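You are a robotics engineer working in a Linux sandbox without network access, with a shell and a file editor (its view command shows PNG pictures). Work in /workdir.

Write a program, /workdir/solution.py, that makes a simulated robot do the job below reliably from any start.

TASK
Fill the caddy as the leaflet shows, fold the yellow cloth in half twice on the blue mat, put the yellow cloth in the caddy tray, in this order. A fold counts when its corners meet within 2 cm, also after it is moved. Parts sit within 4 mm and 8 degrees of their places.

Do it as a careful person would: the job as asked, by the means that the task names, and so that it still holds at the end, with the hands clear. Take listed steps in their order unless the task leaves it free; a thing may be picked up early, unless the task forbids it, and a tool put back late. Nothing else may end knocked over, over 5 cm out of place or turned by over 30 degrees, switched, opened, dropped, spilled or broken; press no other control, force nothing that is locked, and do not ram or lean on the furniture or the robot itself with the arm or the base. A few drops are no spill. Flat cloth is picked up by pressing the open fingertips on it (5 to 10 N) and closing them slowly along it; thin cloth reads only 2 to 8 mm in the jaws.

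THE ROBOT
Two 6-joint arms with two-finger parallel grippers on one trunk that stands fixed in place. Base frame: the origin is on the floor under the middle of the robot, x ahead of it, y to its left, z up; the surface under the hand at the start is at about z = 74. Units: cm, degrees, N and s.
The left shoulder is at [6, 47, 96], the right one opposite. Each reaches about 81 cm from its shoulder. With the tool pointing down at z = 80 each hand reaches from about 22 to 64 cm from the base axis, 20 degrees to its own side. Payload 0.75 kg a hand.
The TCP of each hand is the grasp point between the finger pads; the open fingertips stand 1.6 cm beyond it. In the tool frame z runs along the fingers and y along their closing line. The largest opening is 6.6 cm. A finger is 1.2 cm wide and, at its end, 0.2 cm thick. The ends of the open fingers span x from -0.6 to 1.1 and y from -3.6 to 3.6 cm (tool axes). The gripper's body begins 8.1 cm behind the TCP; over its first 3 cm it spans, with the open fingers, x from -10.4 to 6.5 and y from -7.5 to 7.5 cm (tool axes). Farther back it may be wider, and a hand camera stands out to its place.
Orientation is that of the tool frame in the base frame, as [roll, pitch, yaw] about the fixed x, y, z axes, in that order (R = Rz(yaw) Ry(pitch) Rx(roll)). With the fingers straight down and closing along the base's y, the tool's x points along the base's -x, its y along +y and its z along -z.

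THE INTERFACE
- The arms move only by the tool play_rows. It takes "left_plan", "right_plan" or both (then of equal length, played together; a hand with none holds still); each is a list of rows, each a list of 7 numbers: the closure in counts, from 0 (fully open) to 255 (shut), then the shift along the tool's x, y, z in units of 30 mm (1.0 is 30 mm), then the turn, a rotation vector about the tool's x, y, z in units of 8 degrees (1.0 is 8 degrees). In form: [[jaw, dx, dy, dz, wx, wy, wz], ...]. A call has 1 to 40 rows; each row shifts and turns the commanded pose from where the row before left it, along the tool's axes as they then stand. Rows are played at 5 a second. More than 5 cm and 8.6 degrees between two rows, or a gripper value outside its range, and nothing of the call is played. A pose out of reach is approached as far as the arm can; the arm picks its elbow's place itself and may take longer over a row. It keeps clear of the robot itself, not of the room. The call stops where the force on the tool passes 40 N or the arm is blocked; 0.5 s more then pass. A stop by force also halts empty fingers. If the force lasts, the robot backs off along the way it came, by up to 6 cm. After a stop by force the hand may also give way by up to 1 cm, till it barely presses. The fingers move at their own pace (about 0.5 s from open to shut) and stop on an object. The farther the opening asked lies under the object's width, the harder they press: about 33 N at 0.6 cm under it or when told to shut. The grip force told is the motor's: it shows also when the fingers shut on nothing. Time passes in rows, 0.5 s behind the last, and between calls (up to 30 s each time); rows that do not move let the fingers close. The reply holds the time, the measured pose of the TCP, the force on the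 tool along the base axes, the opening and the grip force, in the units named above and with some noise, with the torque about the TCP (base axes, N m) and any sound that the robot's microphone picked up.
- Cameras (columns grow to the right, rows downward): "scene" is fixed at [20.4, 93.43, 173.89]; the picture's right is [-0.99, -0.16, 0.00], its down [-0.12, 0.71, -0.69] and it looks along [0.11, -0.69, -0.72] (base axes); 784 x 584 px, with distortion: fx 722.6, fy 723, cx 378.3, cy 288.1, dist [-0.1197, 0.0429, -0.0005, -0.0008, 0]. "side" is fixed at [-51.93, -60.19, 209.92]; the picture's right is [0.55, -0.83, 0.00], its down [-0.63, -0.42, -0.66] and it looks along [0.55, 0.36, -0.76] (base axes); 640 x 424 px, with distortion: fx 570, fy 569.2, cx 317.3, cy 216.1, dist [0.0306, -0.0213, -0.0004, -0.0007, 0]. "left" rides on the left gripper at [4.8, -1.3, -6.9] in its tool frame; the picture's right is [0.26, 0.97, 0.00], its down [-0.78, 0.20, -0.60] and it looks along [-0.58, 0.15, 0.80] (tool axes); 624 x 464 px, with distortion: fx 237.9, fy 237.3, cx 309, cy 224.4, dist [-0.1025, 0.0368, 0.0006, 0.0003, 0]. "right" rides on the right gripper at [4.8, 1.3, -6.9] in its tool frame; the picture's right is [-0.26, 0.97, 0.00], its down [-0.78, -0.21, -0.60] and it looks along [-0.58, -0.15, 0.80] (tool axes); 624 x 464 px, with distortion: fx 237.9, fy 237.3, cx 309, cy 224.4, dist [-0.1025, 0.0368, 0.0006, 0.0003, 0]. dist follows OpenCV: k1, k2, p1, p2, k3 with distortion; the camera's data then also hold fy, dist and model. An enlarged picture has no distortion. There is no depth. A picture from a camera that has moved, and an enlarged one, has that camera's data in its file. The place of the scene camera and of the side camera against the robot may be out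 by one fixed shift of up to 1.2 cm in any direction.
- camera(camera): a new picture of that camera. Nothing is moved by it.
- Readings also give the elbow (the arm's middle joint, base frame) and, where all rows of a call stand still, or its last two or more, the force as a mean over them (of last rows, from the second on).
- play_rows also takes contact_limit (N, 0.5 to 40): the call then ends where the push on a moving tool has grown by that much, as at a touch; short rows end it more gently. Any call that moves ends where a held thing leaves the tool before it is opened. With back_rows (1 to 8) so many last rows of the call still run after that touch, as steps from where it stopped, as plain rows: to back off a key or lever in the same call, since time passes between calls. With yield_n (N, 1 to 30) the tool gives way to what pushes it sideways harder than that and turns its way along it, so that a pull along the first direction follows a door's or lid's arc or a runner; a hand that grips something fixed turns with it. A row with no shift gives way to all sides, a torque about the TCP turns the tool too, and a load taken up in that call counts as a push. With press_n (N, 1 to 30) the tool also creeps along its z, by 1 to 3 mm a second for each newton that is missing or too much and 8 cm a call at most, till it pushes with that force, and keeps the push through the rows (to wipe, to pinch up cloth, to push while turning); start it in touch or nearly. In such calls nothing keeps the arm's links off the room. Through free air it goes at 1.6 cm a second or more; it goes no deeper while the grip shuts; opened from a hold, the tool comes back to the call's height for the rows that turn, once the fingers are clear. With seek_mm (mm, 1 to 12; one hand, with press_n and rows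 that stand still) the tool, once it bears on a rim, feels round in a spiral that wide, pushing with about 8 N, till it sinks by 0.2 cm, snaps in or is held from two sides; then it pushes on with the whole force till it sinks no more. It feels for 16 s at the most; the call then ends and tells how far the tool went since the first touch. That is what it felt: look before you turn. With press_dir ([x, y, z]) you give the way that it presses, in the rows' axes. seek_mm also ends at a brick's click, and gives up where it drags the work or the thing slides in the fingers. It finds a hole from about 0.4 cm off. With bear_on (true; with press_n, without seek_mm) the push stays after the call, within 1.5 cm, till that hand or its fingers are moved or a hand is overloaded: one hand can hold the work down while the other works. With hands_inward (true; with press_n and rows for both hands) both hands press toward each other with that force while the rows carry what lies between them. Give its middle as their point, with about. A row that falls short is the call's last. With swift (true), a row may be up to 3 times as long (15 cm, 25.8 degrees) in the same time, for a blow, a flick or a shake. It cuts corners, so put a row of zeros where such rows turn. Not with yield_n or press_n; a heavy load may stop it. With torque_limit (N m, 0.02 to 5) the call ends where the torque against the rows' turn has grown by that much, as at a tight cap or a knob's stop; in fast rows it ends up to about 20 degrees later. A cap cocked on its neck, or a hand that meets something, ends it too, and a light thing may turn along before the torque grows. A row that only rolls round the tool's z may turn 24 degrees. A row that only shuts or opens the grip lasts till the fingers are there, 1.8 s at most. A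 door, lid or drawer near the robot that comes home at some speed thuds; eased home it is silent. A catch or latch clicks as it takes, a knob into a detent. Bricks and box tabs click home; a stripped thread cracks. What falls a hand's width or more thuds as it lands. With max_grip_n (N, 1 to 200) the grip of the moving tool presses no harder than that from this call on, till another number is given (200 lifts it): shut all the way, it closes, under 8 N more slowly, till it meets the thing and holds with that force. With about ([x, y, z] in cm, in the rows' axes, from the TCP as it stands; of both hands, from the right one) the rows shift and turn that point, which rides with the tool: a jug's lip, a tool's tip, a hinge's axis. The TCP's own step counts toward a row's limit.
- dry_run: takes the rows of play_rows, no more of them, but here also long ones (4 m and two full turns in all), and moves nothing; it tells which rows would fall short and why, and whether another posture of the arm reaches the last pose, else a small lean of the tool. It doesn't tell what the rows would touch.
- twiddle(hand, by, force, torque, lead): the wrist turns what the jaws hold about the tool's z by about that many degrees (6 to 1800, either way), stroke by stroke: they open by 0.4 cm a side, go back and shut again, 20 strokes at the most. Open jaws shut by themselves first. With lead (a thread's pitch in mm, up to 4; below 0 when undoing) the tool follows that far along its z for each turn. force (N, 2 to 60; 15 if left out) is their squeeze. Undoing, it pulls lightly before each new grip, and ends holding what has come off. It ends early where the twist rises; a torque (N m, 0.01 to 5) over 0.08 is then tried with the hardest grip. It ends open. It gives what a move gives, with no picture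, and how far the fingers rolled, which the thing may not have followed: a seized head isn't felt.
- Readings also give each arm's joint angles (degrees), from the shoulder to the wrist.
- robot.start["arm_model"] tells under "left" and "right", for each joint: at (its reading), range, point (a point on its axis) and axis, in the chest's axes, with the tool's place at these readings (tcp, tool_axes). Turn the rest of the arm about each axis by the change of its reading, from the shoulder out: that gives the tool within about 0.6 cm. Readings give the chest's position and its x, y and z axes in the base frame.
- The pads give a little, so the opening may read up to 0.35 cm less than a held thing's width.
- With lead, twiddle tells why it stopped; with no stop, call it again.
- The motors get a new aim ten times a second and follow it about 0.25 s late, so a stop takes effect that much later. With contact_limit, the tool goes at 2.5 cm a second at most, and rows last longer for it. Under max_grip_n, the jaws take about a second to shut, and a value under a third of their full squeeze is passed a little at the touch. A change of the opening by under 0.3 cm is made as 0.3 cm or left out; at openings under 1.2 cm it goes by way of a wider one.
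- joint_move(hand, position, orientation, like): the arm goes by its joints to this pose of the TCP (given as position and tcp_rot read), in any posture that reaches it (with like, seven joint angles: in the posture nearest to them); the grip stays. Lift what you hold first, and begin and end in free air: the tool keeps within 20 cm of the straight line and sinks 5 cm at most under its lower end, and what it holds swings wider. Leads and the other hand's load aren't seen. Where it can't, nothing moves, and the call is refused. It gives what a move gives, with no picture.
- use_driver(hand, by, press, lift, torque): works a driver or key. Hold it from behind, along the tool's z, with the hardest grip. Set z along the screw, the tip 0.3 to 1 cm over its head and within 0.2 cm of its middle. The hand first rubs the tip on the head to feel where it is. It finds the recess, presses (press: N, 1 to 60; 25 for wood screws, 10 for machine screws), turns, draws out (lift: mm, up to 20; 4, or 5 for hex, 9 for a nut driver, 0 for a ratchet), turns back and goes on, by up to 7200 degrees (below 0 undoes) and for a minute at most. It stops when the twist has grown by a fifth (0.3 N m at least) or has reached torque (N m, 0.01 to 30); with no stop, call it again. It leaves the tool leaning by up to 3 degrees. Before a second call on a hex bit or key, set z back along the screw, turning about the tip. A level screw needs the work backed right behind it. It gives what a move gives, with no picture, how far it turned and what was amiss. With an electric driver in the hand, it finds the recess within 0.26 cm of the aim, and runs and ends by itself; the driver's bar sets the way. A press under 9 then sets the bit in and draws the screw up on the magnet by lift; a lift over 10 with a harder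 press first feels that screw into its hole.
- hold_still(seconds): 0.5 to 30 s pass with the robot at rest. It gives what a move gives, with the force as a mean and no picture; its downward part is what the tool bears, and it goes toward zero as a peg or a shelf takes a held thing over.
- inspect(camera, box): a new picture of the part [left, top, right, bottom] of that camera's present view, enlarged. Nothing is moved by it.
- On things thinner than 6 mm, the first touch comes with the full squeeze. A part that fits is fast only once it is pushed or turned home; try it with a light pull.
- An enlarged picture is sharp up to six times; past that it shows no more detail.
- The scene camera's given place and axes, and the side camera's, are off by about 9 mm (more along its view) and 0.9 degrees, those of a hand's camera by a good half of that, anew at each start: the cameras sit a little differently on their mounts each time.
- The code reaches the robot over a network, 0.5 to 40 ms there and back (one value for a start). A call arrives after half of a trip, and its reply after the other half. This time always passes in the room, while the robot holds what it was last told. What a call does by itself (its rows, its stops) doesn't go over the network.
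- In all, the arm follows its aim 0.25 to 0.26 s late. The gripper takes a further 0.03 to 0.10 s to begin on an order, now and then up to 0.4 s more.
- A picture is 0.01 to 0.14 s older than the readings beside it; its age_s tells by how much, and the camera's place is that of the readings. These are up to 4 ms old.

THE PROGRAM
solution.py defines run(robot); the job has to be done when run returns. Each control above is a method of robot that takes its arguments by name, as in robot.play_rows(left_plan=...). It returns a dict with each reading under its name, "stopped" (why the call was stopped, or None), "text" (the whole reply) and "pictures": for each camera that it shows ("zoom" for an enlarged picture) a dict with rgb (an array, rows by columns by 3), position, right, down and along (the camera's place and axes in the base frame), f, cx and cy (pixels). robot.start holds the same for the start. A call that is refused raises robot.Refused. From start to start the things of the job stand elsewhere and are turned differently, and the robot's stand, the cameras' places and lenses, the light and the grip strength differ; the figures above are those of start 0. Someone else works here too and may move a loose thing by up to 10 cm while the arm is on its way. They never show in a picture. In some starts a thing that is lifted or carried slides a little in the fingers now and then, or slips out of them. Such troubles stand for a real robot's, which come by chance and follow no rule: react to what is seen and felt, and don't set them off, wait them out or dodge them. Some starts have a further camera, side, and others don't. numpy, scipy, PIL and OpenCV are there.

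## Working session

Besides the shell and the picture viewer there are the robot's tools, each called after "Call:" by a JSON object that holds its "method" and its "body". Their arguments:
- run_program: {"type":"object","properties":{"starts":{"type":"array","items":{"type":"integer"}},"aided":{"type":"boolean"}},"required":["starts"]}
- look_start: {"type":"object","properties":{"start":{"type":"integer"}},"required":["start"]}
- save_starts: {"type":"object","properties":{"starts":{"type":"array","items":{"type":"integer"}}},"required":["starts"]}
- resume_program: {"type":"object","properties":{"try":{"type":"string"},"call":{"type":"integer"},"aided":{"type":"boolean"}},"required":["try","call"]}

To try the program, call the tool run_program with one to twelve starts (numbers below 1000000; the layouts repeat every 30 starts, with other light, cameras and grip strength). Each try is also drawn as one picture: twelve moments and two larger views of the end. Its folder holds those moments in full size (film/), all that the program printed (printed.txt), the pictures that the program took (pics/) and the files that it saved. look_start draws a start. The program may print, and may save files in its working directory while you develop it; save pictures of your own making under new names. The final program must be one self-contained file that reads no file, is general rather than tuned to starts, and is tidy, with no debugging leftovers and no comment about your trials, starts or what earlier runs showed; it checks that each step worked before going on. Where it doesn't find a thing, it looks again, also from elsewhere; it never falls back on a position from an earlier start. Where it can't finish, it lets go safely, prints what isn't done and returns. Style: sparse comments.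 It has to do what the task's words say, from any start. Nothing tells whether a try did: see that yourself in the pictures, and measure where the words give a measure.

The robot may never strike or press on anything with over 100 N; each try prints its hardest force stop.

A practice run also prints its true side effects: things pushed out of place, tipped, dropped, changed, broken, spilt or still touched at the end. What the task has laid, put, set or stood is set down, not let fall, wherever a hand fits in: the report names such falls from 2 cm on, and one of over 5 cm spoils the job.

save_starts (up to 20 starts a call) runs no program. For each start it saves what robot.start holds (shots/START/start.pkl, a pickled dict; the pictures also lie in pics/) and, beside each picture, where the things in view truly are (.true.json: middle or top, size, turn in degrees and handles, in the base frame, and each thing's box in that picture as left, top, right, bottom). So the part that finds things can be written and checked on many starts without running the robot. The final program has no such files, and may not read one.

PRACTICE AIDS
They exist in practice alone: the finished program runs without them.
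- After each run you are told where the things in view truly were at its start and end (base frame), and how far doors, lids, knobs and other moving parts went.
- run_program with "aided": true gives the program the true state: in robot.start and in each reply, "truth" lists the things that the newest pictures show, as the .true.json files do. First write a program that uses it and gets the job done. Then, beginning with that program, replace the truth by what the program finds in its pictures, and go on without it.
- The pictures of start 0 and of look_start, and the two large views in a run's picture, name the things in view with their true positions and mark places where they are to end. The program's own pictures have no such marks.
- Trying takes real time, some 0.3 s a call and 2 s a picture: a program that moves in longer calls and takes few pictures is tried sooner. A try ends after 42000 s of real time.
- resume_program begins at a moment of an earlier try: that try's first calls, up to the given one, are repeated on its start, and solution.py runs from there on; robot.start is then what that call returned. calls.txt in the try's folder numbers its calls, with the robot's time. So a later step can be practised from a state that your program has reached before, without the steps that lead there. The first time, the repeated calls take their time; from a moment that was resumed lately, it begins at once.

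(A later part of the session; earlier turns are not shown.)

Call:
{"method": "resume_program", "body": {"try": "068_start55", "call": 326, "aided": true}}

```text
start 55: the program ran to its end; ended at 599 s after 70 calls; force stops 0; side effects: none; picture: runs/082_start55/film.png
truly, at the start (base frame, cm): air duster middle [30.6, -3.7, 79.9], turned -101.0 degrees; putty pot middle [28.4, -20.5, 76.8], turned 137.0 degrees; screen spray middle [32.1, -10.4, 79.3], turned 51.0 degrees; swab tube middle [29.6, 2.0, 78.0], turned 95.0 degrees; keyboard brush middle [26.2, -9.1, 77.8], turned -59.0 degrees; yellow cloth middle [55.0, 25.1, 76.1], its own corners [[43.8, 27.1, 75.4], [48.0, 23.1, 74.3], [58.9, 15.5, 74.3], [61.8, 37.7, 74.4]], 30% lying open; blue mat top [50.3, 23.5, 74.2], turned -98.0 degrees; caddy tray top [47.4, -11.4, 74.4], turned -98.0 degrees; caddy middle [50.3, -11.8, 75.5], turned -98.0 degrees
truly, at the end (base frame, cm): air duster middle [61.0, -6.7, 80.3], turned -157.0 degrees; putty pot middle [60.1, -11.9, 77.2], turned 99.0 degrees; screen spray middle [59.3, -16.6, 79.7], turned 106.0 degrees; swab tube middle [58.4, -20.9, 78.4], turned 101.0 degrees; keyboard brush middle [57.7, -24.6, 78.2], turned -49.0 degrees; yellow cloth middle [43.0, 17.2, 74.8], its own corners [[34.7, 23.8, 74.3], [38.2, 23.3, 76.2], [37.8, 24.1, 76.5], [41.3, 22.1, 74.3]], 27% lying open; blue mat top [50.3, 23.5, 74.2], turned -98.0 degrees; caddy tray top [46.3, -12.6, 74.4], turned -101.0 degrees; fan carton middle [49.6, 57.4, 75.2], turned -91.0 degrees; caddy middle [49.3, -13.2, 75.5], turned -101.0 degrees; paste carton middle [61.5, 56.2, 75.1], turned -14.0 degrees; white spares box right front ear middle [46.2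, 66.7, 74.1], turned to -0.0 degrees (shut 90.0, open 0.0); white spares box right side middle [55.9, 65.3, 74.1], turned to 0.0 degrees (shut 90.0, open 0.0)
truly, parts that move: white spares box right side turns from 90 (shut) to 0 (open) degrees: 0 at the start, 0 to 0 on the way, 0 at the end; white spares box right front ear turns from 90 (shut) to 0 (open) degrees: -0 at the start, -0 to -0 on the way, -0 at the end; white spares box right back ear turns from 90 (shut) to 0 (open) degrees: 0 at the start, 0 to 0 on the way, 0 at the end; white spares box right lid wing turns from 90 (shut) to 0 (open) degrees: 0 at the start, 0 to 0 on the way, 0 at the end
strip   0.19 2.50 z3.3 13.7 x[-12.4,-11.9,-12.7,-13.0] y[-3.2,-3.0,26.6,26.3] z[0.6,0.3,0.3,0.5] pairs 0.6 0.5 max 29.8
room 0.5
humped  0.19 3.04 z2.8 0.7 x[-12.5,-11.4,-13.3,-13.6] y[-2.8,-2.4,24.8,24.6] z[2.4,2.2,0.2,0.4] pairs 1.2 0.4 max 27.7
left    0.19 3.97 z2.8 5.4 x[-12.3,-11.5,-13.2,-13.5] y[-3.7,-3.2,25.1,24.8] z[1.1,1.0,0.2,0.4] pairs 0.9 0.5 max 28.7
room 3.9 1.7
before  0.19 3.94 z2.8 1.8 x[-12.3,-11.5,-13.2,-13.5] y[-3.7,-3.2,25.1,24.8] z[1.1,1.0,0.2,0.4] pairs 0.9 0.5 max 28.7
under   0.19 3.97 z2.8 1.8 x[-11.4,-10.8,-13.2,-13.5] y[-2.9,-3.2,25.1,24.8] z[1.2,1.6,0.2,0.4] pairs 0.8 0.5 max 28.4
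shut    0.19 0.26 z2.8 2.3 x[-12.3,-11.7,-13.0,-13.3] y[-1.6,-1.4,25.8,25.4] z[3.1,2.8,0.2,0.3] pairs 0.7 0.5 max 27.6
span 11.3
hung    0.19 0.26 z31.3 33.2 x[-0.5,-0.5,0.7,1.7] y[12.4,11.6,14.9,15.7] z[34.4,34.1,5.7,6.7] pairs 0.9 1.6 max 28.8
combed  0.19 0.26 z29.7 31.3 x[-0.5,-0.4,0.5,1.3] y[12.1,11.3,14.1,15.0] z[32.3,32.1,3.6,4.5] pairs 0.8 1.5 max 28.8
laid    0.19 0.26 z12.7 14.2 x[-0.1,-0.1,-15.9,-10.1] y[12.3,11.5,14.9,13.0] z[15.3,15.1,0.0,0.0] pairs 0.8 6.1 max 22.1
down    0.19 0.26 z2.5 1.8 x[-2.2,-2.4,-7.7,-1.0] y[11.7,11.1,12.5,11.5] z[3.2,2.6,0.0,-0.1] pairs 0.9 6.8 max 6.8
open    1.50 1.44 z3.3 1.6 x[-3.0,-2.6,-7.6,-1.1] y[12.0,11.2,12.2,11.3] z[3.0,2.9,0.0,0.0] pairs 1.0 6.6 max 6.6
square  1.50 6.59 z21.7 16.7 x[-2.2,-1.7,-5.2,1.6] y[52.4,51.6,51.6,50.9] z[2.2,1.9,0.0,0.0] pairs 0.9 6.8 max 6.8
t 599.1 255
```

```bash
cd /workdir && python3 dev/tg.py 082 '.*_' 6; grep -E 'REACH|STOP' runs/082*/log.txt | cut -c1-90 | head
```

```text
20
[46 571 182] REACH right [ 101.  -21.  138.  -15.   23. -166.] 27
[46 571 182] REACH right [ 101.  -21.  138.  -15.   23. -166.] 27
[55 580 222] REACH right [ 47.  65.  24.  22.  59. 119.] 60
[55 580 222] REACH right [ 67.  77.  17. -22.  70.  94.] 61
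```

View /workdir/view/a.png

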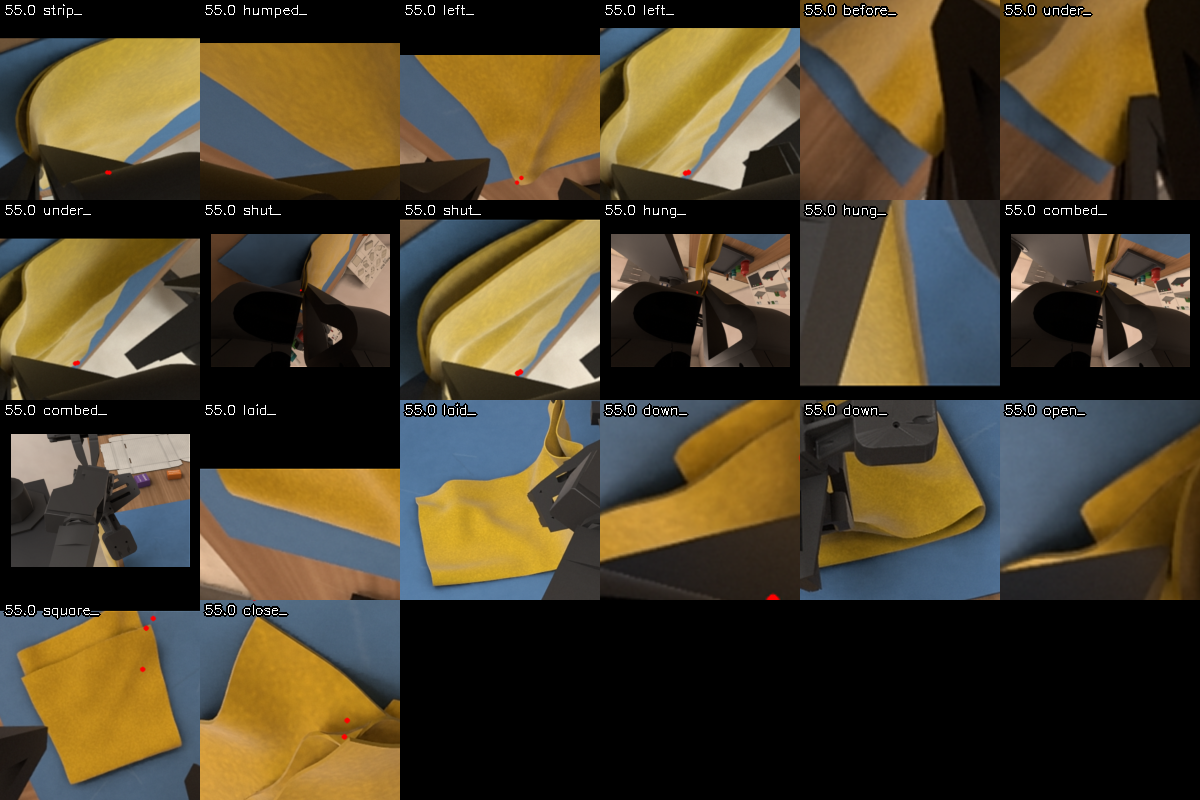

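```bash
cd /workdir; wc -l src/*.py dev/*.py | tail -60
```

```text
    21 dev/fric.py
    14 dev/g2.py
    41 dev/hook.py
    13 dev/ic.py
    25 dev/ie.py
    10 dev/it.py
    12 dev/jumps.py
    53 dev/kin.py
    31 dev/kin2.py
    65 dev/lf.py
     3 dev/lf0.py
    35 dev/lib0.py
    12 dev/lint.py
    25 dev/meas1.py
    17 dev/mont.py
    11 dev/ms.py
    40 dev/off.py
    10 dev/pics.py
    10 dev/plans.py
    22 dev/rc.py
    10 dev/res.py
    12 dev/rs.py
     5 dev/st.py
     5 dev/st37.py
     5 dev/st55.py
     7 dev/state.py
     8 dev/t1.py
    15 dev/t10.py
    11 dev/t11.py
     7 dev/t12.py
    12 dev/t13.py
    19 dev/t14.py
     7 dev/t2.py
    15 dev/t3.py
    17 dev/t4.py
    13 dev/t5.py
    13 dev/t6.py
     8 dev/t7.py
     9 dev/t8.py
    16 dev/t9.py
    12 dev/te.py
    16 dev/tg.py
    15 dev/tp.py
   100 dev/trk.py
    10 dev/truth.py
    15 dev/tt.py
     4 dev/tv.py
    11 dev/vw.py
    13 dev/x1.py
    20 dev/x2.py
    10 dev/x3.py
     9 dev/x4.py
     6 dev/x5.py
    22 dev/x6.py
    19 dev/x7.py
    15 dev/y1.py
     4 dev/y2.py
    12 dev/zm.py
     9 dev/zs.py
  3540 total
```

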